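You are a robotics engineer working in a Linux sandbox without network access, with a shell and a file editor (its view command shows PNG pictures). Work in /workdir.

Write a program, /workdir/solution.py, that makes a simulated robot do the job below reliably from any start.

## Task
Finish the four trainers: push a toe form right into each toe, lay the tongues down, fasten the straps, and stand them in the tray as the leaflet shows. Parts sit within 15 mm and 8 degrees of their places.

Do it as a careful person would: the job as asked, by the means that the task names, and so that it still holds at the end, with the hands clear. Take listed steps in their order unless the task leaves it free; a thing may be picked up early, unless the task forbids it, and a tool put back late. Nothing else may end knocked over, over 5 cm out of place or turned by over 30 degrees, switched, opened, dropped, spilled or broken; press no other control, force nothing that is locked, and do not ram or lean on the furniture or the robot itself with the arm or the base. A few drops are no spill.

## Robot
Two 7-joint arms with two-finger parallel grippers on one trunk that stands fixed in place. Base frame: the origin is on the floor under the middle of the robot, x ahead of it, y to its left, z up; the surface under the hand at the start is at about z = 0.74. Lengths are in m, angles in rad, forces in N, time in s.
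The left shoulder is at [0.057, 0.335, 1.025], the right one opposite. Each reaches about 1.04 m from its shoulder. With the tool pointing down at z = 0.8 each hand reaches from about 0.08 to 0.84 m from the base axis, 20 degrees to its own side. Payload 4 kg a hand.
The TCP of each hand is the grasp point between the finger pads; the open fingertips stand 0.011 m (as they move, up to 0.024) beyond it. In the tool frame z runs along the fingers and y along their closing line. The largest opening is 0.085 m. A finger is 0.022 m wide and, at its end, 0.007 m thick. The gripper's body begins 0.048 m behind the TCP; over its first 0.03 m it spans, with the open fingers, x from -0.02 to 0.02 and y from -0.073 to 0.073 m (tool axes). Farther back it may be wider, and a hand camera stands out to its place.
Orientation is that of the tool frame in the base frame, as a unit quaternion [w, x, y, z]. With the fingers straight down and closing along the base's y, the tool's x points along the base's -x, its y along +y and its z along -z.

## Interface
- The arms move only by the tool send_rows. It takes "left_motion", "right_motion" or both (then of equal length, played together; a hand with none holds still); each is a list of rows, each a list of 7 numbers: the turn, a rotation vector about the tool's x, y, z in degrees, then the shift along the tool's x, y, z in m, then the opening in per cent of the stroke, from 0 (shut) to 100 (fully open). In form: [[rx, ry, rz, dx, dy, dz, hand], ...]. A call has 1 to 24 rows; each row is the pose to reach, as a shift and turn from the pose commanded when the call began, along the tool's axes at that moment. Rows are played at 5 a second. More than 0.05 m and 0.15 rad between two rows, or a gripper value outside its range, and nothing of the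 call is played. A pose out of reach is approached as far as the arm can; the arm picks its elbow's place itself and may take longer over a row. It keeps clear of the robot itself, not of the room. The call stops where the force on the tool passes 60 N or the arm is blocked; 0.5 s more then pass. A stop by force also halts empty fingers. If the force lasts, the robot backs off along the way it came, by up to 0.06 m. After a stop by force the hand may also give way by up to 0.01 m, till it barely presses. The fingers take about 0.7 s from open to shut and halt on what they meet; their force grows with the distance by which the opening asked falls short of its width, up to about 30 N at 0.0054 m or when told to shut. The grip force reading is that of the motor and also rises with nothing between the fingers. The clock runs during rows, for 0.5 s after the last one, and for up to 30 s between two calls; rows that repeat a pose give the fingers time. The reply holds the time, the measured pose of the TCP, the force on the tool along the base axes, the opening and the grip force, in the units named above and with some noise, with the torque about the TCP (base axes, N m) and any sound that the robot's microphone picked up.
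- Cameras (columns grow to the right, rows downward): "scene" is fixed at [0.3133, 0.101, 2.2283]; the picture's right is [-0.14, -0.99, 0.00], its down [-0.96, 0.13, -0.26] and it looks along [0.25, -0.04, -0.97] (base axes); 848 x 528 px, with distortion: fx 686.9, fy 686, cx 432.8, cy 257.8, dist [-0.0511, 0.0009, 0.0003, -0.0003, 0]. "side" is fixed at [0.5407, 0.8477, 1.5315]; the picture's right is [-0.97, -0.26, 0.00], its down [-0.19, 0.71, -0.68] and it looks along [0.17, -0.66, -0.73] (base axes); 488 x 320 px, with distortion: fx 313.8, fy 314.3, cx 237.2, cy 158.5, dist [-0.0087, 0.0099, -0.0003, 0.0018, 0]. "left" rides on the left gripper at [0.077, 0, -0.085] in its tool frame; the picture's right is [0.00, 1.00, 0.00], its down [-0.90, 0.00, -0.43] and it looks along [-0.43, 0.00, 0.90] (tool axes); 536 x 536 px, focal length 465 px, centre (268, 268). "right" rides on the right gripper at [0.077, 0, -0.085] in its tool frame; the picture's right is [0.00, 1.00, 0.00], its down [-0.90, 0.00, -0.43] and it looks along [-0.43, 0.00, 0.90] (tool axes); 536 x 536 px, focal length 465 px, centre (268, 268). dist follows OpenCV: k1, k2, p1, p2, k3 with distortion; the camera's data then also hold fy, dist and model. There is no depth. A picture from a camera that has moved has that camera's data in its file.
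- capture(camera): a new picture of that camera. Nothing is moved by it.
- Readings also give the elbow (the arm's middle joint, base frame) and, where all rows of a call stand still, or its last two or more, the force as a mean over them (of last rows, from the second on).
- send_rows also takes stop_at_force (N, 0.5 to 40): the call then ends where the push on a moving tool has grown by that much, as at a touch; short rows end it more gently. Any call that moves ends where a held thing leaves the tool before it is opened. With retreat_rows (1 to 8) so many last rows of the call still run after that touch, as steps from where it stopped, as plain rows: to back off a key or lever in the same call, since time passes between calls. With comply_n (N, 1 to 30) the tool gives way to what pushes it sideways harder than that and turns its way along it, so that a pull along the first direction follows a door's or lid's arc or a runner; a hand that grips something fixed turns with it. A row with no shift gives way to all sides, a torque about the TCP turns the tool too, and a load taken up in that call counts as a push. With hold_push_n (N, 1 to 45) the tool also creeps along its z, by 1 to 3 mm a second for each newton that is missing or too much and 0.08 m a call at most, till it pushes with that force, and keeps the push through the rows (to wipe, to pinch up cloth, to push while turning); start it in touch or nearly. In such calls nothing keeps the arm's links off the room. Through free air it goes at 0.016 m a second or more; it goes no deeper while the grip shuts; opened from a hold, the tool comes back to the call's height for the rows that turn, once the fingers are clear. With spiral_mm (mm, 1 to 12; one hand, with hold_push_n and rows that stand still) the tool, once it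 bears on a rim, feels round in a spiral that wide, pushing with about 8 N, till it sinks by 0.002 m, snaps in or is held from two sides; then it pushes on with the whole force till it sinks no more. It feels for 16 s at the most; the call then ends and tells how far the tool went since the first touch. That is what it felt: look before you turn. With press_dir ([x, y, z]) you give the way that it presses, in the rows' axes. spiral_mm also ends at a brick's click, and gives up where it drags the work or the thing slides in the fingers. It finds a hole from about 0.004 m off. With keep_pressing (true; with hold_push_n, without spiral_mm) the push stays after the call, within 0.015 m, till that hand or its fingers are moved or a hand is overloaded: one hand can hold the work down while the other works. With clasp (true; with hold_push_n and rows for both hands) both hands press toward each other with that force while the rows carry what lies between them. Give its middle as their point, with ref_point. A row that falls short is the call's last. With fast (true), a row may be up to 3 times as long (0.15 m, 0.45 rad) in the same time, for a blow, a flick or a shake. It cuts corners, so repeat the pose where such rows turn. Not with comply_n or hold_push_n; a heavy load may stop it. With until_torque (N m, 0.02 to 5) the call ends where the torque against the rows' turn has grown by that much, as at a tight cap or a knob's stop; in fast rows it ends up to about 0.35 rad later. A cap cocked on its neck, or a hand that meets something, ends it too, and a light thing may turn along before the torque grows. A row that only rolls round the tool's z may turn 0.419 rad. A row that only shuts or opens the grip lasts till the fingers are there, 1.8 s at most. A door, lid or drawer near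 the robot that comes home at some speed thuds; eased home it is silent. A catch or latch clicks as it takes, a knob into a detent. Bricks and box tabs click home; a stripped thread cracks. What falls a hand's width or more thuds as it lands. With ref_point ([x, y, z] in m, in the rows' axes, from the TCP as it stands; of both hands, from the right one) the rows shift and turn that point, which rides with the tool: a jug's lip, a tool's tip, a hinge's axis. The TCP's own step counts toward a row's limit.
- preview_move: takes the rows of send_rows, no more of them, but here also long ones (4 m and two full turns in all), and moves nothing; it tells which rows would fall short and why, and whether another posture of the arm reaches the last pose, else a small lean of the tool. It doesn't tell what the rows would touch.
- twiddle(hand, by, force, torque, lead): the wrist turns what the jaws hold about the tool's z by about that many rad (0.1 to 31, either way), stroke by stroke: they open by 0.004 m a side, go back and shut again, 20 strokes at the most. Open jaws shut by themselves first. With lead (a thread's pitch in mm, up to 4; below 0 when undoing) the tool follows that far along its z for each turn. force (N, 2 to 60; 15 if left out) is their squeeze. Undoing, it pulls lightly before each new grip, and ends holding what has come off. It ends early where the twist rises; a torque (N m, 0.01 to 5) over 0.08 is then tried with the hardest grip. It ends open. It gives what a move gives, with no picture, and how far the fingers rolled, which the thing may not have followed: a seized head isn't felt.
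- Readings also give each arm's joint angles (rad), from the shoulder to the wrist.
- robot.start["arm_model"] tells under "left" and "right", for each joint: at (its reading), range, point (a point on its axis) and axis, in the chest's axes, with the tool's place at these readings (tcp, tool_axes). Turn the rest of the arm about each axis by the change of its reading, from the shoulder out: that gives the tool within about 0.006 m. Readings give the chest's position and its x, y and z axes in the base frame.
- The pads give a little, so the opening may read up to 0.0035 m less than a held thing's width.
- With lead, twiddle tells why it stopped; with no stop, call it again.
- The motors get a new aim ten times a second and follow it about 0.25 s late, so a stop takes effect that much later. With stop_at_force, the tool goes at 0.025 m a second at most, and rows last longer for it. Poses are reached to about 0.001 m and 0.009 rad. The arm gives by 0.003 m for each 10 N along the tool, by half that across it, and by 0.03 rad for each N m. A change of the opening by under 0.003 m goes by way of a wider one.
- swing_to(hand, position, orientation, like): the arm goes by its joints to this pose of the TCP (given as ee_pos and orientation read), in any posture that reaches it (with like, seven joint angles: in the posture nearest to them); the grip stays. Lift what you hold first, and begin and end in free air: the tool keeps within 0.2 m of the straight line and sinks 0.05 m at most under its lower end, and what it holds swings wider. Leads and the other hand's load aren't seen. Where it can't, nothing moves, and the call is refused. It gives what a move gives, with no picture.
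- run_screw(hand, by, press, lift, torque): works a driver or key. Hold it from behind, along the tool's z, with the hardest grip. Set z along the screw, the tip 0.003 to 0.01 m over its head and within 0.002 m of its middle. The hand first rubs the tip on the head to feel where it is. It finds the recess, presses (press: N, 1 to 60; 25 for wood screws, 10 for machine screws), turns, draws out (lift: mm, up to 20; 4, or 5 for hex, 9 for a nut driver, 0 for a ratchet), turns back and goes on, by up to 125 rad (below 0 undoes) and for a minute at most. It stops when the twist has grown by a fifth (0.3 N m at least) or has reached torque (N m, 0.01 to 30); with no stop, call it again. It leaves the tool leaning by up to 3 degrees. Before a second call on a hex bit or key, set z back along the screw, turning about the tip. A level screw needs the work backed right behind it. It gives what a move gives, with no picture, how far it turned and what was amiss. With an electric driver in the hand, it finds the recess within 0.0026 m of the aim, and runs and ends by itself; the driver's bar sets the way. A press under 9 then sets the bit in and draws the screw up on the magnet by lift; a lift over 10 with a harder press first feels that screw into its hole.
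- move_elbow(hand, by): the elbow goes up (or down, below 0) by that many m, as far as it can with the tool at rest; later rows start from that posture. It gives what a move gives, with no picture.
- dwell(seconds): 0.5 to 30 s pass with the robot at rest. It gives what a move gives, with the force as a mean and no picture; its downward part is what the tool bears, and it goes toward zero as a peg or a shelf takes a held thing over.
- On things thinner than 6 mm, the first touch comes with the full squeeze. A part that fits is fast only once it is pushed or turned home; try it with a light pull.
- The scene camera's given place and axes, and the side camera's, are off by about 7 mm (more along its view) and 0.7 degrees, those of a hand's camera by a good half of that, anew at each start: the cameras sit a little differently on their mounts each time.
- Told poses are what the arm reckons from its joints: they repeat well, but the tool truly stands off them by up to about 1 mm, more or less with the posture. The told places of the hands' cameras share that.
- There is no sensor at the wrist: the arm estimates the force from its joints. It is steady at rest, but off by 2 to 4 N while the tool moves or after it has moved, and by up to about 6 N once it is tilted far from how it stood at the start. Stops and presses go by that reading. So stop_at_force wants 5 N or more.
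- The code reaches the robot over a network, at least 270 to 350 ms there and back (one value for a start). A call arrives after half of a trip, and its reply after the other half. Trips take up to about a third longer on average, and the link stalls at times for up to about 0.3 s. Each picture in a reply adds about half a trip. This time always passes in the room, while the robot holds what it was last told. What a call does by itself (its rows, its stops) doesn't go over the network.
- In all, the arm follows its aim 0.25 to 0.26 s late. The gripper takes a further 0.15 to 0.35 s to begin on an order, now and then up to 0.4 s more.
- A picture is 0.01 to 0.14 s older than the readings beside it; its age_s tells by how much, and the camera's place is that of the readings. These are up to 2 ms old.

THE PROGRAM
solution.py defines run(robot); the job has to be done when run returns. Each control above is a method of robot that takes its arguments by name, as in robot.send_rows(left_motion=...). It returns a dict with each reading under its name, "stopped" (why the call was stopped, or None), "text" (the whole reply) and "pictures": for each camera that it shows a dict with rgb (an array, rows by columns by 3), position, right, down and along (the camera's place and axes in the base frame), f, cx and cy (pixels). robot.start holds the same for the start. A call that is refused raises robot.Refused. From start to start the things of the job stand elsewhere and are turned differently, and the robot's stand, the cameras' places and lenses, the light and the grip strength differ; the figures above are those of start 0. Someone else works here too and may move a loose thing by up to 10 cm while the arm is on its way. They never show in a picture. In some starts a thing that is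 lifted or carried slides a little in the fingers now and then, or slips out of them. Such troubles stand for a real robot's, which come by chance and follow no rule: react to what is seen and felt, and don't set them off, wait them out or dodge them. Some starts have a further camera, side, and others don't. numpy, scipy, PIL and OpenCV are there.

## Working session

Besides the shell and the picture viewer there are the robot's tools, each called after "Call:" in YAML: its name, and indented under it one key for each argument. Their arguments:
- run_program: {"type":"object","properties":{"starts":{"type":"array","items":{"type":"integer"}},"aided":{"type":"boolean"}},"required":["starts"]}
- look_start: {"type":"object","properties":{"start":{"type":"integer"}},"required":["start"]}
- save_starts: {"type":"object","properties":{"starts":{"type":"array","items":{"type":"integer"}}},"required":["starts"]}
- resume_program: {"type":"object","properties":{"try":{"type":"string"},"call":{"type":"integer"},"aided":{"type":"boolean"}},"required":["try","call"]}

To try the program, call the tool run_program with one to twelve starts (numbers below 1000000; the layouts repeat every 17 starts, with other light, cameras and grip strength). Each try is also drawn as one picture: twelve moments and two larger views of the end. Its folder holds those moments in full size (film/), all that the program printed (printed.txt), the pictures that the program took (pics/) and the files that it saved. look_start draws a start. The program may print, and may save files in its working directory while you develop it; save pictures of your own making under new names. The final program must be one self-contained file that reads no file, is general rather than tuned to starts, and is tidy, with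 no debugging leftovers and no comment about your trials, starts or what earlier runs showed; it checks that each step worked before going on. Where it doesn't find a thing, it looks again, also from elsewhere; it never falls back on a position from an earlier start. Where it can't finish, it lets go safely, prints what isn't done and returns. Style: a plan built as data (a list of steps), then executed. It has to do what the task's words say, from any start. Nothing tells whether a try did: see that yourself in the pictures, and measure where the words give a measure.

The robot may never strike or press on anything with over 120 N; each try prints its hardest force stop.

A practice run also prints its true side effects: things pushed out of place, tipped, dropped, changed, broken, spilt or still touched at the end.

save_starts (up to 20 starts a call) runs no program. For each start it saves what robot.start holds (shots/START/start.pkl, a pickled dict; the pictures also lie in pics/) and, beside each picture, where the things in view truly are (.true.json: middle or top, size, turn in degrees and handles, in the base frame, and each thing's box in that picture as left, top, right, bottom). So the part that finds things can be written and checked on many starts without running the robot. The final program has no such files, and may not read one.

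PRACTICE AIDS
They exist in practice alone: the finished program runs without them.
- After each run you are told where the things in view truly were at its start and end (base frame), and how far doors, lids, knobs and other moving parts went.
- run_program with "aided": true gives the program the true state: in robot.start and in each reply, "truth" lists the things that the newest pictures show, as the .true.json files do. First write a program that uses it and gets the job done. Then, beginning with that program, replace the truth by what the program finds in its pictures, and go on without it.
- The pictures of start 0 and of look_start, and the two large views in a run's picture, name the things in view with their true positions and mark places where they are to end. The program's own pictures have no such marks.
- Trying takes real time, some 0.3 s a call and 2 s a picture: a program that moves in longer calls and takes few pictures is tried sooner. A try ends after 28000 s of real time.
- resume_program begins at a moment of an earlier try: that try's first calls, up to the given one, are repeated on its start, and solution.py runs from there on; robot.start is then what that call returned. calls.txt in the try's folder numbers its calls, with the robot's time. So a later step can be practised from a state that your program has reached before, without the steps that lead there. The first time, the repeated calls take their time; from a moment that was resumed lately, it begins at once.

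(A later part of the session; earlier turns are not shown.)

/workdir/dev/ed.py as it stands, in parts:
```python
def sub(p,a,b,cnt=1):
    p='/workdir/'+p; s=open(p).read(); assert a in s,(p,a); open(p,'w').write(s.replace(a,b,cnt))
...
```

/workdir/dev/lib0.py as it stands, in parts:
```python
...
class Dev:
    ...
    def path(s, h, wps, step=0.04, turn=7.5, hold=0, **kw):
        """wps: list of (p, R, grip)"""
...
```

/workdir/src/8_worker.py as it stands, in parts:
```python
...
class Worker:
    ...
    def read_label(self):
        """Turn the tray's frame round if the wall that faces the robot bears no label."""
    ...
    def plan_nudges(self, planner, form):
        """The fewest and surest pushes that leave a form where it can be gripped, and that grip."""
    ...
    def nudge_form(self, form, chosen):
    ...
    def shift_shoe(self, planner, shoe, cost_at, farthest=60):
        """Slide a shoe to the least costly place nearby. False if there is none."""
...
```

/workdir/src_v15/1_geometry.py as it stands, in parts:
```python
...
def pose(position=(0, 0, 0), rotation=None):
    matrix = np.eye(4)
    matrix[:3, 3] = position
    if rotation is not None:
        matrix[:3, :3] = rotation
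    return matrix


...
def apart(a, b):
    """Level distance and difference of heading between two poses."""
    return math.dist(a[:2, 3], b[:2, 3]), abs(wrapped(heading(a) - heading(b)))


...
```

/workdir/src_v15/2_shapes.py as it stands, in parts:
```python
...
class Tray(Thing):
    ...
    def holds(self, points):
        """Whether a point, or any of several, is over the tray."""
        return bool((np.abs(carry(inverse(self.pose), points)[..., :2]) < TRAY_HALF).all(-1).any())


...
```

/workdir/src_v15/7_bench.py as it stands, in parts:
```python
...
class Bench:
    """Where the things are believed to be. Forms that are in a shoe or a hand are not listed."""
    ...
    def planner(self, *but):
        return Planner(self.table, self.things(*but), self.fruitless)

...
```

```bash
cd /workdir; diff -r src_v15 src
```

```text
diff -r src_v15/4_arms.py src/4_arms.py
120a121
>         self.stop_reason = None
141c142,143
<             except self.robot.Refused:
---
>             except self.robot.Refused as refusal:
>                 self.stop_reason = str(refusal)
149c151
<             self.asked_pose = self.pose
---
>             self.asked_pose, self.stop_reason = self.pose, str(reply["stopped"] or "out of reach")
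151c153
<             if "left the tool" in str(reply["stopped"]) and not self.load:
---
>             if "left the tool" in self.stop_reason and not self.load:
159c161
<             raise Setback(f"the {self.side} hand was stopped on its way")
---
>             raise Setback(f"the {self.side} hand did not arrive: {self.stop_reason}")
diff -r src_v15/6_motions.py src/6_motions.py
157c157
<                     + 120 * max(spot[0, 3], 0))
---
>                     + (30 + 4000 * abs(spot[1, 3])) * max(spot[0, 3], 0))
diff -r src_v15/8_worker.py src/8_worker.py
18d17
<         self.tray_shift = 0.0  # how far pushed forms have shoved the tray
277,278c276,277
<     def plan_nudge(self, planner, form):
<         """The first of the fewest and surest pushes that leave a form where it can be gripped."""
---
>     def plan_nudges(self, planner, form):
>         """The fewest and surest pushes that leave a form where it can be gripped, and that grip."""
282d280
<         spares_tray = self.tray_shift > 0.024 and not tray.holds(form.pose[:3, 3])
288c286,289
<         def branch(start, spent, first):
---
>         def consider(cost, motions, slide=None):
>             heapq.heappush(queue, (cost, next(numbers), motions, slide))
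> 
>         def branch(start, spent, pushes):
290,291c291
<                 outlook = 3 + 100 * overstretch(trail[-1])
<                 heapq.heappush(queue, (spent + outlook, next(numbers), first, (spent, spot, trail)))
---
>                 consider(spent + 3 + 100 * overstretch(trail[-1]), pushes, (spent, spot, trail))
294c294
<             """Only a short push may brush the form against its neighbours, and seldom the tray."""
---
>             """Only a short push may brush the form against its neighbours, and never the tray."""
296c296,297
<             if (not self.bench.table.bears(swept) or spares_tray and tray.holds(swept)
---
>             if (not self.bench.table.bears(swept)
>                     or tray.holds(swept) and not tray.holds(form.pose[:3, 3])
303c304
<         branch(form.pose, 0, None)
---
>         branch(form.pose, 0, [])
305c306
<             *_, first, slide = heapq.heappop(queue)
---
>             *_, motions, slide = heapq.heappop(queue)
307c308
<                 return first
---
>                 return motions
313c314
<             spent, reached[cell] = spent + push.cost / 2, first or push
---
>             spent, reached[cell] = spent + push.cost / 2, motions + [push]
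319c320
<                 heapq.heappush(queue, (spent + outlook, next(numbers), reached[cell], None))
---
>                 consider(spent + outlook, reached[cell] + grips[:1])
321,322c322,323
<         sure = [first for *_, first, slide in sorted(queue) if not slide]
<         harmless = (push for push in reached.values()
---
>         sure = [motions for *_, motions, slide in sorted(queue) if not slide]
>         harmless = ([push] for push, *_ in reached.values()
324c325
<         return next(itertools.chain(sure, harmless), None)
---
>         return next(itertools.chain(sure, harmless), [])
337,340c338,339
<         tray, before = self.bench.tray, self.bench.tray.pose
<         if tray.holds(carry(chosen.purpose, form.surface * 1.15)):
<             self.look_at(tray)
<             self.tray_shift += apart(before, tray.pose)[0]
---
>         if self.bench.tray.holds(carry(chosen.purpose, form.surface * 1.15)):
>             self.look_at(self.bench.tray)
603c602,605
<             return 0 if Planner(self.bench.table, [shoe], []).best([barred]) else math.inf
---
>             alone = Planner(self.bench.table, [shoe], [])
>             clear = all(alone.best([move]) for move in barred) and all(
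>                 alone.room_for(carry(push.purpose, form.surface)) > 0.004 for push in barred[:-1])
>             return 0 if clear else math.inf
605,606c607,608
<         if push := self.plan_nudge(planner, form):
<             self.nudge_form(form, push)
---
>         if pushes := self.plan_nudges(planner, form):
>             self.nudge_form(form, pushes[0])
610,613c612,618
<             grips = (pick for hand in self.hands for pick in picks(hand, form, carry_grips(form)))
<             barred = planner.best(grips) or self.plan_nudge(planner, form)
<             if barred and self.look_at(shoe) and self.shift_shoe(planner, shoe, hindrance, 200):
<                 return
---
>             grip = planner.best(option for hand in self.hands
>                                 for option in picks(hand, form, carry_grips(form)))
>             barred = [grip] if grip else self.plan_nudges(planner, form)
>             if hindrance(shoe):
>                 self.look_at(shoe)
>                 if self.shift_shoe(planner, shoe, hindrance, 200):
>                     return
```

```bash
cd /workdir; cat src/8_worker.py | sed -n 1,345p
```

```text
# ---------------------------------------------------------------------------------- the work

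# The spot on each kind of thing that a camera is aimed at, and from what height over the table.
CLOSE_LOOKS = {Form: (mm(0, 0, 20), 0.34), Shoe: (mm(-30, 0, 55), 0.39), Tray: (mm(0, 0, 15), 0.55)}


def require(chosen, what):
    if not chosen:
        raise Setback(f"found no way to {what}")
    return chosen


class Worker:
    def __init__(self, robot):
        self.hands = [Hand(robot, side) for side in HANDS]
        self.stalls = Counter()  # tries in a row that did not bring the form on in each shoe
        self.seats = {}  # how the form sat in each shoe before the last try at it
        self.doubts = []  # poses that a glance rejected; a thing found there again lies askew
        self.bench = Bench()
        self.bench.table = Table(0.0, *(hand.arm.shoulder[1] * 1.4 for hand in self.hands[::-1]))

    # Getting about

    def rise(self, hand):
        goal = self.bench.planner().raised(hand, hand.asked_pose, Leg([], hand.gap))
        _, aside, rise = (goal - hand.pose)[:3, 3]
        if max(rise, abs(aside)) > 0.01:
            hand.must_move([over(hand, hand.asked_pose, rise), goal], 0.02)

    def travel(self, hand, goal, posture):
        planner = self.bench.planner()
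        self.rise(hand)
        if planner.swing_is_clear(hand, posture) and hand.swing(goal, posture):
            return
        self.rise(hand)
        resting = planner.posture_for(hand, hand.rest, [])[1]
        if not (planner.swing_is_clear(hand, resting) and hand.swing(hand.rest, resting)):
            hand.must_move([pose(hand.rest[:3, 3], aim(heading(hand.asked_pose)))])
            hand.swing(hand.rest, resting)
        if not (planner.swing_is_clear(hand, posture) and hand.swing(goal, posture)):
            hand.must_move([goal])

    def retire(self, hand):
        if math.dist(hand.pose[:3, 3], hand.rest[:3, 3]) > 0.02:
            self.travel(hand, hand.rest, self.bench.planner().posture_for(hand, hand.rest, [])[1])

    def begin(self, chosen, what):
        """Take the hand to the start of a motion, with the other hand out of its way."""
        hand = require(chosen, what).hand
        for other in self.hands:
            if other is not hand:
                self.retire(other)
        self.rise(hand)
        hand.set_gap(chosen.legs[0].gap)
        self.travel(hand, chosen.entry, chosen.posture)
        return hand, [leg.goals for leg in chosen.legs]

    def best(self, family, thing, *details, hands=None):
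        return self.bench.planner(thing).best(
            option for hand in hands or self.hands for option in family(hand, thing, *details))

    # Looking

    def face(self, spot, height, hands=None, yaws=None):
        options = [replace(option, cost=option.cost + 2 * abs(spot[1] - hand.pose[1, 3]))
                   for hand in hands or self.hands
                   for option in looks(hand, np.asarray(spot), height, self.bench.table, yaws)]
        return self.begin(self.bench.planner().best(options), "look there")[0]

    def survey_views(self, thorough):
        """(hand, spot, yaws); views turned against each other tie down a camera's mount."""
        for hand in self.hands:
            y = hand.arm.shoulder[1]
            views = [(0.76, 0.1, None), (0.78, y + 0.1, None), (0.72, y, None),
                     (0.70, 1.3 * y + 0.06, [math.copysign(60, y)]),
                     (0.72, 0.5 * y + 0.04, [math.copysign(30, -y)])]
            if thorough:
                views = [(0.95, y - 0.1, None), (0.95, y + 0.25, None), (0.65, y + 0.3, None),
                         (0.62, y - 0.1, None)]
            yield from ((hand, (*spot, TABLE_Z), yaws) for *spot, yaws in views)

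    def survey(self):
        """Calibrate the hand cameras and find the table and everything on it."""
        shots = []
        for thorough in (False, True):
            for hand, spot, yaws in self.survey_views(thorough):
                with suppress(Setback):
                    shots.append((hand, self.face(spot, 0.55, [hand], yaws).capture()))
            for hand in self.hands:
                hand.mount = calibrate_mount([shot for by, shot in shots if by is hand])
            if self.bench.discover([Picture(shot, by.mount, FULL_GAP) for by, shot in shots]):
                break
        if not self.bench.tray:
            raise Setback("the tray was not found")
        self.read_label()

    def read_label(self):
        """Turn the tray's frame round if the wall that faces the robot bears no label."""
        tray = self.bench.tray
        for distance in (0.30, 0.25, 0.35):
            hand = self.begin(self.bench.planner().best(
                option for hand in self.hands for option in label_looks(hand, tray, distance)),
                "read the tray's label")[0]
            contrast = label_contrast(hand.picture(), tray)
            if contrast and not 1.12 < contrast < 1.35:
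                break
        if not contrast:
            raise Setback("the tray's wall could not be seen")
        if contrast < 1.22:
            tray.pose = tray.pose @ level(0, 0, 180)

    def show(self, thing, spot, height):
        """A picture of a spot, with the poses brought up to date; None if it lacks the thing."""
        picture = self.face(spot, height).picture()
        return picture if thing in self.bench.track(picture, thing) else None

    def search(self, thing):
        """Look for a thing round where it was, then over the whole table."""
        spots = {spot for thorough in (False, True)
                 for _, spot, yaws in self.survey_views(thorough) if not yaws}
        for spot in [thing.pose[:3, 3], *sorted(spots, key=partial(math.dist, thing.pose[:3, 3]))]:
            with suppress(Setback):
                if self.show(thing, spot, 0.55):
                    return True
            if isinstance(thing, Form) and not self.bench.lacks_forms():
                break
        self.bench.write_off(thing)
        return False

    def look_at(self, thing):
        """A picture from right over a thing, with all poses brought up to date."""
        spot, height = CLOSE_LOOKS[type(thing)]
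        for _ in range(3):
            for lost in list(self.bench.missing):
                if lost in self.bench.missing and not self.search(lost) and lost is thing:
                    raise Setback(f"the {thing} is nowhere to be seen")
            before = thing.pose
            picture = self.show(thing, carry(before, spot), height)
            if not picture:
                self.bench.missing.add(thing)
            elif apart(before, thing.pose)[0] < 0.03:
                return picture
        raise Setback(f"lost sight of the {thing}")

    def inspect(self, shoe):
        """See how far the work on a shoe has come; a laid tongue hides the form."""
        picture = self.look_at(shoe)
        shoe.tongue_down, shoe.strapped = closures(picture, shoe)
        if shoe.seat and not shoe.tongue_down:
            shoe.seat = form_seat(picture, shoe)

    def glance(self, hand, thing):
        """Make sure from close by that a thing is still where the hand is heading for it."""
        if any(np.less(apart(doubted, thing.pose), (0.008, 10)).all() for doubted in self.doubts):
            return
        picture = hand.picture()
        mask = self.bench.mask(picture, thing, hand.held())
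        if picture.in_view(thing, mask) > 0.15:
            best = fit(thing, [(picture, mask)], 0.004, 0.001)[0]
            if picture.score(thing, mask) < 0.72 * max(best, 0) - 1500:
                self.doubts = [*self.doubts[-1:], thing.pose]
                raise Setback(f"the {thing} is not where it was")

    # Holding things

    def let_go(self, hand):
        """Open the fingers; returns the thing, now believed to stand right below."""
        (thing,), hand.load = hand.held(), None
        hand.set_gap(max(hand.gap + 0.01, hand.grip.opening))
        floor = TRAY_FLOOR if self.bench.tray.holds(thing.pose[:3, 3]) else 0
        resting = level(*thing.pose[:2, 3], heading(thing.pose), TABLE_Z + floor)
        if isinstance(thing, Form):
            self.bench.forms.append(thing)
        else:
            thing = next(shoe for shoe in self.bench.shoes if str(shoe) == str(thing))
        thing.pose = resting
        return thing

    def put_back(self, hand):
        """Take the held thing back the way it came and stand it where it was."""
        start, *way = hand.trail
        back = [tool for tool in way[::-1] if math.dist(tool[:3, 3], start[:3, 3]) > 0.02]
        if hand.move(back, 0.005, touch=14):
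            hand.move([start], 0.005, touch=6)

    def recover(self):
        """After a setback: put down gently what the hands still hold and bring them up."""
        for hand in self.hands:
            if hand.load:
                hand.move([hand.asked_pose] * 3)
                if hand.feels_something():
                    self.put_back(hand)
                self.bench.missing.add(self.let_go(hand))
            with suppress(Setback):
                self.rise(hand)

    # Toe forms

    def carry_form(self, form, chosen, out_of=None):
        """Pick a form up and take it to where it is wanted; returns the legs that are left."""
        hand, (hover, down, lift, way, arrive, *_) = self.begin(chosen, "pick up a toe form")
        hand.must_move(hover)
        self.glance(hand, out_of or form)
        deeper = shifted(down[-1], z=-0.002 * min(len(self.bench.fruitless), 3))
        self.bench.fruitless.append(chosen)
        if not hand.move([deeper], 0.005, touch=8) and hand.pose[2, 3] > down[-1][2, 3] + 0.004:
            raise Setback("the fingers came down on something")
        hand.take(form, chosen.purpose[0])
        if not out_of:
            self.bench.forms.remove(form)
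        hand.feel_hold()
        hand.must_move(subdivided(hand.asked_pose, lift, 0.013) + way + arrive, 0.041)
        hand.feel_hold()
        self.bench.fruitless.clear()
        return chosen.legs[5:]

    def move_form(self, form, chosen, out_of=None):
        hand, (lower, away, leave) = chosen.hand, self.carry_form(form, chosen, out_of)
        hand.must_move(lower.goals[:1])
        hand.move(lower.goals[1:], 0.005, touch=6)
        self.let_go(hand).tries = 0
        hand.must_move(away.goals[1:], 0.012)
        hand.must_move(leave.goals)

    def insert_form(self, form, shoe, chosen):
        hand, shoe.seat = chosen.hand, Seat()
        near, lodge, *fork = self.carry_form(form, chosen)
        self.glance(hand, shoe)
        hand.must_move(near.goals, 0.015)
        arrived = hand.move(lodge.goals, 0.005, touch=8)
        if not arrived and hand.pose[2, 3] > lodge.goals[0][2, 3] + 0.008:
            raise Setback(f"the form did not go into the {shoe}")
        hand.load = None
        self.work_fork(hand, fork)

    def plan_delivery(self, planner, form, ways_in):
        """The motion that takes a form from where it lies to one of the ways into a shoe."""
        return cheapest(planner.linked(pick, way_in) for way_in in ways_in
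                        if (pick := planner.best(picks(way_in.hand, form, [way_in.purpose]))))

    def tray_spots(self, planner, form, way_in):
        """(rough cost, whether it can go on from there, form at a free place in the tray)."""
        def stretch(thing):
            return max(math.dist(way_in.hand.arm.shoulder, thing.pose[:3, 3]), 0.68)

        spots = []
        for bay, x, yaw in itertools.product(range(4), (-0.055, 0, 0.055), range(0, 360, 15)):
            there = replace(form, pose=self.bench.tray.bay(bay) @ level(x, 0, yaw))
            if planner.room_for(there.cloud()) < 0.006:
                continue
            cost = np.dot(apart(form.pose, there.pose), (8, 0.01)) - 8 * x + 3 * abs(bay - 1.5)
            if pick := planner.best(picks(way_in.hand, there, [way_in.purpose])):
                onward = pick.cost + np.dot(apart(pick.entry, way_in.entry), (8, 0.02))
                spots.append((cost + onward, True, there))
            elif stretch(there) < stretch(form) - 0.02:
                spots.append((cost + 18 * stretch(there), False, there))
        return sorted(spots, key=lambda spot: spot[0])

    def plan_staging(self, planner, form, ways_in):
        """The motion that sets a form down in the tray, turned for a grip from behind."""
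        def with_spots(pick):
            for cost, final, there in spots:
                if down := planner.best(set_downs(pick.hand, pick.purpose, there)):
                    total = down.cost + pick.purpose.cost + cost
                    yield pick, replace(down, cost=total), final and there

        grips = list(itertools.islice(planner.ranked(
            option for hand in self.hands for option in picks(hand, form, carry_grips(form))), 12))
        spots = self.tray_spots(planner, form, ways_in[0]) if grips else []
        pairs = sorted((pair for pick in grips for pair in itertools.islice(with_spots(pick), 4)),
                       key=lambda pair: pair[0].cost + pair[1].cost)
        moves = (planner.linked(pick, down) for pick, down, there in pairs
                 if not there or self.plan_delivery(planner, there, ways_in[:1]))
        return cheapest(itertools.islice(filter(None, moves), 8))

    def plan_nudges(self, planner, form):
        """The fewest and surest pushes that leave a form where it can be gripped, and that grip."""
        hand = min(self.hands, key=lambda hand: math.dist(hand.arm.shoulder, form.pose[:3, 3]))
        wrists = np.array([carry(grip.tool, (0, 0, -hand.arm.wrist)) for grip in carry_grips(form)])
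        queue, reached, numbers, tray = [], {}, itertools.count(), self.bench.tray

        def overstretch(frame):
            stretch = np.linalg.norm(carry(frame, wrists) - hand.arm.shoulder, axis=1).min()
            return max(0, stretch + 0.05 - hand.arm.reach)

        def consider(cost, motions, slide=None):
            heapq.heappush(queue, (cost, next(numbers), motions, slide))

        def branch(start, spent, pushes):
            for spot, trail in slides(start):
                consider(spent + 3 + 100 * overstretch(trail[-1]), pushes, (spent, spot, trail))

        def hindrance(trail):
            """Only a short push may brush the form against its neighbours, and never the tray."""
            swept = np.vstack([carry(frame, form.surface * 0.9) for frame in trail[1:]])
            if (not self.bench.table.bears(swept)
                    or tray.holds(swept) and not tray.holds(form.pose[:3, 3])
                    or any(apart(other.pose, trail[-1])[0] < 0.04
                           for other in self.bench.forms if other is not form)):
                return math.inf
            room = planner.room_for(swept)
            return ramp(room, 0.008, 0.001) if room > 0.001 else 5 if len(trail) <= 4 else math.inf

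        branch(form.pose, 0, [])
        while queue and len(reached) < 150:
            *_, motions, slide = heapq.heappop(queue)
            if not slide:
                return motions
            spent, spot, trail = slide
            cell = (*np.round(trail[-1][:2, 3] / 0.015), round(heading(trail[-1]) / 12))
            if (cell in reached or math.isinf(spent := spent + hindrance(trail))
                    or not (push := planner.best(nudges(hand, form, spot, trail)))):
                continue
            spent, reached[cell] = spent + push.cost / 2, motions + [push]
            grips = list(itertools.takewhile(bool, (
                planner.best(picks(hand, replace(form, pose=frame), carry_grips(form)))
                for frame in trail[:-3:-1])))
            if grips:
                outlook = sum(grip.cost for grip in grips) / 3 + 4 * (2 - len(grips))
                consider(spent + outlook, reached[cell] + grips[:1])
            branch(trail[-1], spent + 1, reached[cell])
        sure = [motions for *_, motions, slide in sorted(queue) if not slide]
        harmless = ([push] for push, *_ in reached.values()
                    if overstretch(push.purpose) <= max(0, overstretch(form.pose) - 0.004))
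        return next(itertools.chain(sure, harmless), [])

    def nudge_form(self, form, chosen):
        hand, (hover, down, push, away, leave) = self.begin(chosen, "get at a toe form")
        hand.must_move(hover)
        self.glance(hand, form)
        self.bench.fruitless.append(chosen)
        hand.must_move(down, 0.005, touch=8)
        if hand.move(push, 0.005, touch=8):
            self.bench.fruitless.pop()
            form.pose = chosen.purpose
            hand.must_move(away, 0.012)
            hand.must_move(leave)
        if self.bench.tray.holds(carry(chosen.purpose, form.surface * 1.15)):
            self.look_at(self.bench.tray)

    def free_spots(self, planner, near):
        """Places in the tray with room for a form to settle, the nearest first."""
        tray = self.bench.tray
        away = 180 * round(heading(tray.pose) / 180)
        spots = [tray.bay(bay) @ level(0, 0, away) @ level(x, 0, yaw) for bay in range(4)
```

```bash
cd /workdir; cat src/8_worker.py | sed -n 345,660p; cat src/9_plan.py
```

```text
        spots = [tray.bay(bay) @ level(0, 0, away) @ level(x, 0, yaw) for bay in range(4)
                 for x in (0.04, 0) for yaw in (0, 15, -15, 30, -30)]
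        return sorted((spot for spot in spots if planner.room_for(Form(spot).cloud()) > 0.006),
                      key=lambda spot: apart(spot, near)[0] + 2 * apart(spot, tray.pose)[0])

    def plan_flips(self, planner, form):
        """Ways to set an upturned form down on its nose, so that it settles the right way up."""
        stands = [replace(form, pose=spot @ ON_NOSE @ inverse(UPTURN))
                  for spot in self.free_spots(planner, form.pose)]
        flips = planner.ranked(replace(option, cost=option.cost + number / 10)
                               for number, there in enumerate(stands)
                               for hand in self.hands for grip in FLIP_GRIPS
                               for option in set_downs(hand, grip, there))
        return require(list(itertools.islice(flips, 12)), "turn a toe form over")

    def extract_form(self, shoe, x):
        """Take a form that has rolled over out of a shoe and lay it in the tray."""
        self.bench.fruitless.clear()
        pinch = require(self.best(extractions, shoe, x), f"reach into the {shoe}")
        hand, grip, planner = pinch.hand, pinch.purpose, self.bench.planner()
        lying = pose(mm(0, 0, 36), turn("y", 22)) @ ON_SIDE
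        downs = planner.ranked(option for spot in self.free_spots(planner, shoe.pose)[:8]
                               for option in set_downs(hand, grip, Form(spot @ lying)))
        chosen = require(next(filter(None, (planner.linked(pinch, down) for down in downs)), None),
                         f"take a toe form out of the {shoe}")
        self.move_form(Form(None), chosen, shoe)

    def rid_of_form(self, shoe):
        """If a lost form has fallen on this shoe, push it off or draw the shoe from under it."""
        for attempt in range(4):
            form = self.bench.lacks_forms() and self.bench.stray_form(self.look_at(shoe), shoe)
            if not form:
                return
            x, y = place = carry(inverse(shoe.pose), form.pose[:3, 3])[:2]
            by_strap = shoe.side * y > 0 and abs(x) < 0.07
            if by_strap and not attempt and self.best(strap_sweeps, shoe):
                self.stroke(shoe, strap_sweeps, 7)
            elif not self.clear_space(form) and self.best(form_sweeps, shoe, place):
                self.bench.fruitless.append(self.stroke(shoe, form_sweeps, 7, place))

    def recover_form(self):
        """Look for a lost form on the shoes, then all over the table."""
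        for shoe in self.bench.shoes:
            self.rid_of_form(shoe)
        if self.bench.lacks_forms():
            self.bench.forms.append(form := Form(self.bench.tray.pose))
            self.bench.missing.add(form)
            self.search(form)

    def handiest_form(self, ways_in):
        hand = ways_in[0].hand

        def effort(form):
            planner = self.bench.planner(form)
            if self.plan_delivery(planner, form, ways_in):
                return form.tries - 6
            pick = planner.best(picks(hand, form, carry_grips(form)))
            awkwardness = pick.cost / 4 if pick else 2
            if self.bench.tray.holds(form.pose[:3, 3]):
                return form.tries + awkwardness - 5
            other_side = abs(form.pose[1, 3] - hand.arm.shoulder[1]) > 0.35
            return form.tries / 3 + awkwardness + 5 * other_side

        if self.bench.lacks_forms():
            self.recover_form()
        if not self.bench.forms:
            raise DeadEnd("no toe form is left on the table")
        return min(self.bench.forms, key=effort)

    def put_form_in(self, shoe):
        """Lead a form into the shoe; first push or turn it till it can be gripped from behind."""
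        def plan_ways_in():
            return list(filter(None, (self.best(insertions, shoe, grip) for grip in LEAD_GRIPS)))

        first_ways = require(plan_ways_in(), f"reach into the {shoe}")
        for _ in range(10):
            form = self.handiest_form(first_ways)
            form.tries += 1
            try:
                self.look_at(form)
            except Setback:
                self.clear_space(form)
                raise
            planner = self.bench.planner(form)
            ways = self.plan_flips(planner, form) if form.upturned else plan_ways_in()
            move = None
            if form.tries < 6 or form.tries % 3:  # else it resists the grips and gets a push
                lies_free = planner.room_for(form.cloud()) > 0.001
                move = lies_free and self.plan_delivery(planner, form, ways)
                if move and not form.upturned:
                    self.insert_form(form, shoe, move)
                    return
                move = move or self.plan_staging(planner, form, ways or first_ways)
            if move:
                self.move_form(form, move)
            elif not self.clear_space(form):
                self.free_form(planner, form)
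            self.look_at(shoe)
            if move:
                self.make_room(shoe)
        raise Setback("got no toe form into the hand")

    def work_fork(self, hand, legs):
        for leg in legs:
            hand.set_gap(leg.gap)
            hand.move(leg.goals, *((0.008, None) if leg in legs[-2:] else (0.005, 12)))
        self.rise(hand)

    def ease_form(self, shoe, family):
        chosen = self.best(family, shoe)
        hand = self.begin(chosen, f"reach into the {shoe}")[0]
        self.glance(hand, shoe)
        self.work_fork(hand, chosen.legs)

    # Work on a shoe

    def stroke(self, shoe, family, force, *details):
        chosen = self.best(family, shoe, *details)
        hand, (lead, stroke, away, _) = self.begin(chosen, f"work on the {shoe}")
        hand.must_move(lead)
        self.glance(hand, shoe)
        hand.move(stroke, 0.005, touch=force)
        if math.dist(hand.pose[:3, 3], stroke[-1][:3, 3]) < 0.015:
            hand.set_gap(chosen.legs[2].gap)
            hand.set_gap(chosen.legs[1].gap)
            hand.must_move(away, 0.02)
        self.rise(hand)
        return chosen

    def fill(self, shoe):
        """Bring the form one stage on, by another means if the last one gained nothing."""
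        self.make_room(shoe)
        seat, before = shoe.seat, self.seats.get(shoe)
        stalled = seat and before and seat.lie == before.lie and (
            seat.shortfall >= before.shortfall - 4)
        self.seats[shoe], self.stalls[shoe] = seat, self.stalls[shoe] + 1 if stalled else 0
        if not seat:
            self.put_form_in(shoe)
            return
        push = partial(self.stroke, shoe, form_pushes, 12, seat)
        press = partial(self.stroke, shoe, form_presses, 9, seat)
        edge = partial(self.stroke, shoe, heel_strokes, 9)
        ease, tip = (partial(self.ease_form, shoe, kind) for kind in (form_easings, form_tippings))
        extracts = [partial(self.extract_form, shoe, x) for x in (-45, -38, -54, -62)]
        if seat.lie != "flat":
            means = {"perched": [ease, ease, *extracts], "rolled": [*extracts, ease, push],
                     "standing": [tip, ease, tip, push, *extracts]}[seat.lie]
        elif seat.shortfall > 55 or seat.shortfall > 46 and abs(seat.skew) > 6:
            means = [edge, edge, push, edge, ease, extracts[0]]
        elif seat.shortfall > 46:
            means = [push, edge, push, ease]
        elif seat.shortfall >= HOME:
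            means = [press, push] if seat.shortfall < 15 else [push, press]
        else:
            means = [push]
            shoe.straightenings += 1
        means[self.stalls[shoe] % len(means)]()

    def lay_tongue(self, shoe):
        """Lay the tongue down, unless the form has come loose from the toe meanwhile."""
        if not shoe.nearly_filled:
            self.fill(shoe)
            return
        self.make_room(shoe)
        self.bench.fruitless.append(self.stroke(shoe, tongue_strokes, 7))
        shoe.tongue_down = True

    def fasten_strap(self, shoe):
        self.make_room(shoe)
        self.bench.fruitless.append(self.stroke(shoe, strap_strokes, 9))
        shoe.strapped = True

    # Moving shoes

    def move_shoe(self, shoe, chosen):
        hand, (hover, down, lift, way, lower, away, leave) = self.begin(chosen, f"move the {shoe}")
        grip = chosen.purpose[0]
        hand.must_move(hover)
        self.glance(hand, shoe)
        hand.must_move(down, 0.005, touch=12)
        hand.take(shoe, grip)
        for goals, step in ((lift, 0.012), (way + lower[:1], 0.03)):
            hand.feel_hold()
            hand.must_move(goals, step)
        hand.feel_hold()
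        hand.move([shifted(lower[-1], z=-0.002)], 0.005, touch=7)
        self.let_go(hand)
        hand.must_move(away[1:], 0.012)
        hand.must_move(leave)

    def work_cost(self, planner, shoe):
        """The cost of the work that is left to do on a shoe where it stands."""
        families = [] if shoe.seat else [insertions]
        if not (shoe.filled or shoe.tongue_down):
            families += [heel_strokes, form_pushes, form_presses]
        families += [] if shoe.tongue_down else [tongue_strokes]
        families += [] if shoe.strapped else [
            lambda hand, at: strap_strokes(hand, replace(at, tongue_down=True))]
        families += [lambda hand, at: shoe_moves(hand, replace(at, tongue_down=True, strapped=True),
                                                 at.pose, SHOE_GRIPS, [0.04])]
        worst = 0
        for family in families:
            chosen = planner.best(option for hand in self.hands for option in family(hand, shoe))
            if not chosen:
                return math.inf
            worst = max(worst, chosen.cost)
        return worst

    def shift_shoe(self, planner, shoe, cost_at, farthest=60):
        """Slide a shoe to the least costly place nearby. False if there is none."""
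        def best_move(there, grips, heights):
            return planner.best(option for hand in self.hands
                                for option in shoe_moves(hand, shoe, there.pose, grips, heights))

        yaw = heading(shoe.pose)
        changes = sorted((math.hypot(x, y, straighten * yaw) / 40, x, y, straighten)
                         for x in range(-280, farthest + 1, 20) for y in range(-90, 91, 15)
                         for straighten in (0, 0.5, 1))
        moves = []
        for cost, x, y, straighten in changes:
            there = replace(shoe, pose=level(*(shoe.pose[:2, 3] + mm(x, y)), yaw * (1 - straighten),
                                             TABLE_Z))
            if not self.bench.table.bears(there.cloud()) or planner.room_for(there.cloud()) < 0.006:
                continue
            cost += cost_at(there)
            if math.isfinite(cost):
                move = (best_move(there, SHOE_GRIPS, (0.008, 0.04))
                        or best_move(there, COLLAR_GRIPS, (0,)))
                moves += [replace(move, cost=cost + move.cost)] if move else []
            if len(moves) == 15:
                break
        if moves:
            self.move_shoe(shoe, cheapest(moves))
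            self.look_at(shoe)
        return bool(moves)

    def make_room(self, shoe):
        """Shift a shoe if the work cannot be done where it stands."""
        planner = self.bench.planner(shoe)
        if math.isinf(self.work_cost(planner, shoe)):
            self.shift_shoe(planner, shoe, partial(self.work_cost, planner))

    def clear_space(self, form):
        """Shift a shoe that a form has fallen close beside. False if there is none to shift."""
        def hindrance(shoe):
            return math.inf if form.crowds(shoe.pose) else 0

        for shoe in sorted(self.bench.shoes, key=lambda shoe: apart(shoe.pose, form.pose)[0]):
            if hindrance(shoe):
                self.look_at(shoe)
                if self.shift_shoe(self.bench.planner(shoe, form), shoe, hindrance, 200):
                    return True
        return False

    def free_form(self, planner, form):
        """Push a form to where it can be gripped, or shift a shoe that bars the way to it."""
        def hindrance(shoe):
            alone = Planner(self.bench.table, [shoe], [])
            clear = all(alone.best([move]) for move in barred) and all(
                alone.room_for(carry(push.purpose, form.surface)) > 0.004 for push in barred[:-1])
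            return 0 if clear else math.inf

        if pushes := self.plan_nudges(planner, form):
            self.nudge_form(form, pushes[0])
            return
        for shoe in heapq.nsmallest(2, self.bench.shoes, lambda shoe: apart(shoe.pose, form.pose)):
            planner = self.bench.planner(shoe, form)
            grip = planner.best(option for hand in self.hands
                                for option in picks(hand, form, carry_grips(form)))
            barred = [grip] if grip else self.plan_nudges(planner, form)
            if hindrance(shoe):
                self.look_at(shoe)
                if self.shift_shoe(planner, shoe, hindrance, 200):
                    return
        form.tries += 30
        raise (Setback if self.bench.forms[1:] else DeadEnd)("found no way to get at a toe form")

    def bay_of(self, shoe):
        return self.bench.tray.bay(BAY_ORDER.index((shoe.colour, shoe.side)))

    def stands_in_bay(self, shoe):
        distance, angle = apart(shoe.pose, self.bay_of(shoe))
        return distance < 0.008 and angle < 4

    def plan_carry(self, planner, shoe):
        """The move into the shoe's bay, or into another bay from which that one can be reached."""
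        def move(start, end):
            return planner.best(option for hand in self.hands for option in shoe_moves(
                hand, replace(shoe, pose=start), end, SHOE_GRIPS, (0.05, 0.13, 0.19)))

        goal, tray = self.bay_of(shoe), self.bench.tray
        stops = [tray.bay(bay) @ level(0, 0, yaw) for bay in range(4) for yaw in (0, 180)]
        return move(shoe.pose, goal) or cheapest(
            replace(first, cost=first.cost + second.cost) for stop in stops
            if planner.room_for(replace(shoe, pose=shifted(stop, z=0.03)).cloud()) > 0
            and (first := move(shoe.pose, stop)) and (second := move(stop, goal)))

    def put_in_tray(self, shoe):
        def onward_cost(there):
            return getattr(self.plan_carry(planner, there), "cost", math.inf)

        self.look_at(self.bench.tray)
        if any(form.crowds(self.bay_of(shoe)) for form in self.bench.forms):
            raise DeadEnd("a toe form lies in the way")
        planner = self.bench.planner(shoe)
        if chosen := self.plan_carry(planner, shoe):
            self.move_shoe(shoe, chosen)
        elif not self.shift_shoe(planner, shoe, onward_cost):
            raise DeadEnd("found no way to the bay")

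# ---------------------------------------------------------------------------------- the plan

@dataclass
class Step:
    words: str
    shoe: Shoe
    act: object
    is_done: object


def make_plan(worker):
    """The task's steps in its order, each for all the shoes; then all again, shoe by shoe."""
    bench = worker.bench
    shoes = sorted(bench.shoes, key=lambda shoe: -apart(shoe.pose, bench.tray.pose)[0])

    def stretch(shoe):
        hand = min(worker.hands, key=lambda hand: math.dist(hand.arm.shoulder, shoe.pose[:3, 3]))
        return math.dist(hand.arm.shoulder, worker.bay_of(shoe)[:3, 3])

    stages = [("toe form in the {}", shoes, worker.fill,
               lambda shoe: shoe.nearly_filled if shoe.tongue_down else shoe.filled),
              ("tongue of the {} down", shoes, worker.lay_tongue, lambda shoe: shoe.tongue_down),
              ("strap of the {} fastened", shoes, worker.fasten_strap, lambda shoe: shoe.strapped),
              ("{} in its bay", sorted(shoes, key=stretch, reverse=True), worker.put_in_tray,
               worker.stands_in_bay)]
    work = [Step(words.format(shoe), shoe, act, is_done)
            for words, order, act, is_done in stages for shoe in order]
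    return work + [step for shoe in shoes for step in work if step.shoe is shoe]


def carry_out(worker, step, rounds=20):
    """Look, act and look again till the step is seen to be done."""
    worker.bench.fruitless.clear()
    for left in range(rounds, -1, -1):
        try:
            worker.inspect(step.shoe)
            if step.is_done(step.shoe):
                return True
            if left:
                step.act(step.shoe)
        except Setback as setback:
            print(f"{step.words}: {setback}")
            worker.recover()
            if isinstance(setback, DeadEnd):
                break
    return False


def run(robot):
    worker = Worker(robot)
    try:
        worker.survey()
        stuck_at = {}
        for step in make_plan(worker):
            if stuck_at.setdefault(step.shoe, step) is step and carry_out(worker, step):
                del stuck_at[step.shoe]
        for step in stuck_at.values():
            print(f"not done: {step.words}, and what comes after it for that trainer")
    except Setback as setback:
        print(f"not done: the whole job, since {setback}")
    for hand in worker.hands:
        with suppress(Setback):
            worker.retire(hand)
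```

```bash
cd /workdir; cat dev/ed.py; cat dev/mc.py | head -90
```

```text
def sub(p,a,b,cnt=1):
    p='/workdir/'+p; s=open(p).read(); assert a in s,(p,a); open(p,'w').write(s.replace(a,b,cnt))
def between(p,a,b,new):
    p='/workdir/'+p; s=open(p).read(); i=s.index(a); j=s.index(b,i) if b else len(s); open(p,'w').write(s[:i]+new+s[j:])
G,SH,V,A,PL,M,B,W,PN=['src/%s.py'%n for n in '1_geometry 2_shapes 3_vision 4_arms 5_planner 6_motions 7_bench 8_worker 9_plan'.split()]
"""mc.py variant : crosswise forms near the tray, moved by a co-worker; crude contact model"""
import sys,glob
VAR=sys.argv[1]
src=''.join(open(f).read() for f in sorted(glob.glob('/workdir/src/*.py')))
import env
from plantest import *
from multiprocessing import Pool
import importlib
if VAR!='base':
    code=open(f'/workdir/dev/var_{VAR}.py').read(); exec(code,env.__dict__)
def setup(s):
    R,shoes,forms,tray,table=layout(s); W=Worker(R); B=W.bench; B.table,B.shoes,B.forms,B.tray=table,shoes,forms,tray
    B.leaflet=Leaflet(pickle.load(open('/workdir/dev/leaflets.pkl','rb'))[s]); B.leaflet.pose[0,3]=max(B.leaflet.pose[0,3],0.915)
    return W,B
def cases():
    rng=np.random.default_rng(int(sys.argv[2]) if len(sys.argv)>2 else 0); out=[]
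    for s in (1,4,5,6,7,8,10,13,16,0,3,12):
        W,B=setup(s)
        for f in sorted(B.forms,key=lambda f:apart(f.pose,B.tray.pose)[0])[:2]:
            if abs(abs(heading(f.pose))-90)>30: continue
            P=B.planner(f); got=[f.pose]
            while len(got)<(4 if s not in(0,3,12) else 2):
                a,d=rng.uniform(0,6.283),rng.uniform(0.04,0.08); p=shifted(f.pose,d*math.cos(a),d*math.sin(a))
                if P.room_for(Form(p).cloud())>0.003 and not B.tray.holds(Form(p).cloud()): got.append(p)
            out+=[(s,p) for p in got]
    return out
def anywhere(seed):
    rng=np.random.default_rng(seed); out=[]
    for s in list(range(17))*4:
        W,B=setup(s); B.forms=[]; P=B.planner()
        while True:
            p=level(rng.uniform(0.6,1.0),rng.uniform(-0.42,0.6),rng.uniform(0,360),TABLE_Z); f=Form(p,len(out)%2==1)
            near=Planner(B.table,[B.tray],[]).room_for(f.cloud())
            if B.table.bears(f.cloud()) and P.room_for(f.cloud())>-0.001 and not B.tray.holds(p[:3,3]) and near<0.008 and not any(f.crowds(x.pose) and apart(x.pose,p)[0]<0.06 for x in B.shoes): break
        out.append((s,p))
    return out
ANY=len(sys.argv)>2 and int(sys.argv[2])>=100
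if ANY: cases=lambda: anywhere(int(sys.argv[2]))
def one(a):
    i,(s,p)=a; W,B=setup(s); f=Form(p,ANY and i%2==1); B.forms=[f]; rng=np.random.default_rng(i); o=[]; fake(W,o); t0=time.process_time(); T0=B.tray.pose
    shoe=min(B.shoes,key=lambda x:apart(x.pose,p)[0])
    for x in B.shoes: x.seat=None if x is shoe else Seat(0)
    def nudge(f,m):
        a,b=f.pose,m.purpose; d=(b-a)[:2,3]; w=wrapped(heading(b)-heading(a)); L=np.linalg.norm(d); u=d/L
        d=d*rng.uniform(0.9,1.15)+rng.normal(0,0.08*L,2); w=w*rng.uniform(0.8,1.1)+rng.normal(0,60*L)
        f.pose=level(*(a[:2,3]+d),heading(a)+w,a[2,3]); tag=''
        for t in B.things(f):
            n=0; before=t.pose
            while n<40 and (t.holds(carry(f.pose,f.surface*0.95)) if t is B.tray else Planner(B.table,[t],[]).room_for(f.cloud())<0):
                r=(f.pose-t.pose)[:2,3]; sw=(r[0]*u[1]-r[1]*u[0])/0.14**2*0.3 if t is B.tray else 0
                t.pose=level(*(t.pose[:2,3]+0.001*u),heading(t.pose)+math.degrees(sw*0.001),t.pose[2,3]); n+=1
            if n: tag+=f'!{type(t).__name__[0]}{n}'
            if t is B.tray and hasattr(W,'tray_shift'): W.tray_shift+=n/1000
        o.append(f'N({w:.0f},{d[0]*1000:.0f},{d[1]*1000:.0f}){tag}')
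    class Done(Exception): pass
    def down(f,*m): o.append('G%.1f'%m[-1].purpose[0].cost); raise Done
    W.nudge_form=nudge; W.move_form=W.insert_form=down; ok=False
    for _ in range(2):
        try: W.fill(shoe)
        except Done: ok=True; break
        except Setback as e:
            o.append(str(e)[:20])
            if isinstance(e,DeadEnd): break
    return i,s,desc(Form(p)),ok,round(apart(T0,B.tray.pose)[0]*1000),' '.join(o),round(time.process_time()-t0)
if __name__=='__main__':
    C=list(enumerate(cases()))
    if len(sys.argv)>3: C=[C[int(k)] for k in sys.argv[3].split(',')]
    with Pool(2) as p: res=p.map(one,C,1)
    pickle.dump(res,open(f'cache/mc_{VAR}.pkl','wb'))
    for r in res:
        if not r[3] or r[4]>8 or '!L' in r[5] or len(sys.argv)>3: print(*r)
    print(VAR,len(res),'fail',sum(not r[3] for r in res),'tray>8',sum(r[4]>8 for r in res),'max',max(r[4] for r in res),'nudges',sum(r[5].count('N(') for r in res),'shoe moves',sum(r[5].count('M') for r in res),'cpu',sum(r[6] for r in res))
```

```bash
cd /workdir; cp -r src /tmp/src_before_brush; cat > /tmp/e.py <<'EOF'
import sys; sys.path.insert(0,'/workdir/dev')
from ed import *
sub(W,'''        self.bench = Bench()
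''','''        self.rough_pushes = 2  # how many pushes may yet shove the tray a little, as a last resort
        self.bench = Bench()
''')
sub(W,'def plan_nudges(self, planner, form):','def plan_nudges(self, planner, form, rough=False):')
sub(W,'''            """Only a short push may brush the form against its neighbours, and never the tray."""''',
'''            """Only a short push may brush the form against things, only a rough one the tray."""''')
sub(W,'''                    or tray.holds(swept) and not tray.holds(form.pose[:3, 3])
''','''                    or tray.holds(swept) and not (rough or tray.holds(form.pose[:3, 3]))
''')
sub(W,'''                if self.shift_shoe(planner, shoe, hindrance, 200):
                    return
        form.tries += 30
''','''                if self.shift_shoe(planner, shoe, hindrance, 200):
                    return
        pushes = self.plan_nudges(self.bench.planner(form), form, rough=True)[:-1]
        if pushes and self.rough_pushes:
            self.rough_pushes -= 1
            self.nudge_form(form, pushes[0])
            return
        form.tries += 30
''')
EOF
python3 /tmp/e.py; cd dev; time python3 mc.py base 100 2>&1 | tail -12 | cut -c1-250
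```

```text
26 9 form (0.799,0.032,0.740,-70) True 80 N(2,-36,-8)!T40 N(2,-29,-12)!T40 G0.0 23
30 13 form (0.864,0.091,0.740,-23) True 40 N(-1,28,-14)!T40 G1.0 6
48 14 form (0.767,0.299,0.740,29) True 40 Ml1.1[73,40,h8] N(0,-23,-14)!T40 G0.0 9
base 68 fail 0 tray>8 3 max 80 nudges 27 shoe moves 11 cpu 514
real	4m34.965s
user	8m39.807s
sys	0m0.312s
```

```bash
cd /workdir; cat > /tmp/e.py <<'EOF'
import sys; sys.path.insert(0,'/workdir/dev')
from ed import *
sub(W,'''        self.rough_pushes = 2  # how many pushes may yet shove the tray a little, as a last resort
''','''        self.tray_home = None  # where the tray was first found
''')
sub(W,'''        self.read_label()
''','''        self.read_label()
        self.tray_home = self.bench.tray.pose
''')
sub(W,'''        pushes = self.plan_nudges(self.bench.planner(form), form, rough=True)[:-1]
        if pushes and self.rough_pushes:
            self.rough_pushes -= 1
            self.nudge_form(form, pushes[0])
            return
''','''        rough = apart(self.tray_home, self.bench.tray.pose)[0] < 0.012
        if rough and (pushes := self.plan_nudges(self.bench.planner(form), form, rough)[:-1]):
            self.nudge_form(form, pushes[0])
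            return
''')
EOF
python3 /tmp/e.py; sed -i 's/^    return W,B$/    W.tray_home=tray.pose\n    return W,B/' dev/mc.py; grep -n "Worker(" dev/*.py | head -20; cat dev/planall.sh
```

```text
dev/env.py:43:    R,shoes,forms,tray,table=layout(s); W=Worker(R); B=W.bench; B.table=table
dev/far.py:5:    R,shoes,forms,tray,table=layout(s); W=Worker(R); B=W.bench; B.table,B.shoes,B.forms,B.tray=table,shoes,forms,tray
dev/mc.py:12:    R,shoes,forms,tray,table=layout(s); W=Worker(R); B=W.bench; B.table,B.shoes,B.forms,B.tray=table,shoes,forms,tray
dev/plantest.py:19:        s=int(a); R,shoes,forms,tray,table=layout(s); W=Worker(R); B=W.bench; B.table,B.shoes,B.forms,B.tray=table,shoes,forms,tray
dev/planview.py:15:    s=int(a); R,shoes,forms,tray,table=layout(s); W=Worker(R); B=W.bench; B.table,B.shoes,B.forms,B.tray=table,shoes,forms,tray
dev/t159.py:3:Rb,*_=layout(159%17); W=Worker(Rb); W.bench=B; h=W.hands[1]; A=h.arm
dev/t168.py:3:Rb,*_=layout(168%17); W=Worker(Rb); W.bench=B
dev/t188b.py:4:    R=layout(1)[0]; W=Worker(R); B=W.bench; B.table=Table(**tb)
dev/x0.py:29:    W = Worker(spy); B = W.bench; spy.capture(camera='scene'); refresh(W, spy); return W
dev/x2.py:29:    worker = Worker(robot); worker.survey()
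dev/x4.py:7:    W = Worker(spy); B = W.bench; W.survey(); rng = _rd.Random(int(1e6 * B.tray.pose[0, 3]))
dev/x6.py:6:    W = Worker(spy); B = W.bench; W.survey(); rng = _rd.Random(int(1e6 * B.tray.pose[0, 3])); budget = [4]
dev/x7.py:6:    W = Worker(spy); B = W.bench; W.survey(); rng = _rd.Random(int(1e6 * B.tray.pose[0, 3])); budget = [3]
dev/x8.py:6:    W = Worker(spy); B = W.bench; W.survey(); rng = _rd.Random(int(1e6 * B.tray.pose[0, 3])); budget = {'left': 1, 'right': 1}
dev/x9.py:6:    W = Worker(spy); B = W.bench; W.survey(); rng = _rd.Random(int(1e6 * B.tray.pose[0, 3])); budget = [4]
#!/bin/bash
cd /workdir; export OMP_NUM_THREADS=1 OPENBLAS_NUM_THREADS=1
echo ${@:-$(seq 0 16)} | tr ' ' '\n' | xargs -P2 -I{} sh -c 'python3 dev/plantest.py {} 2>&1 | tail -1' | sort -n
```

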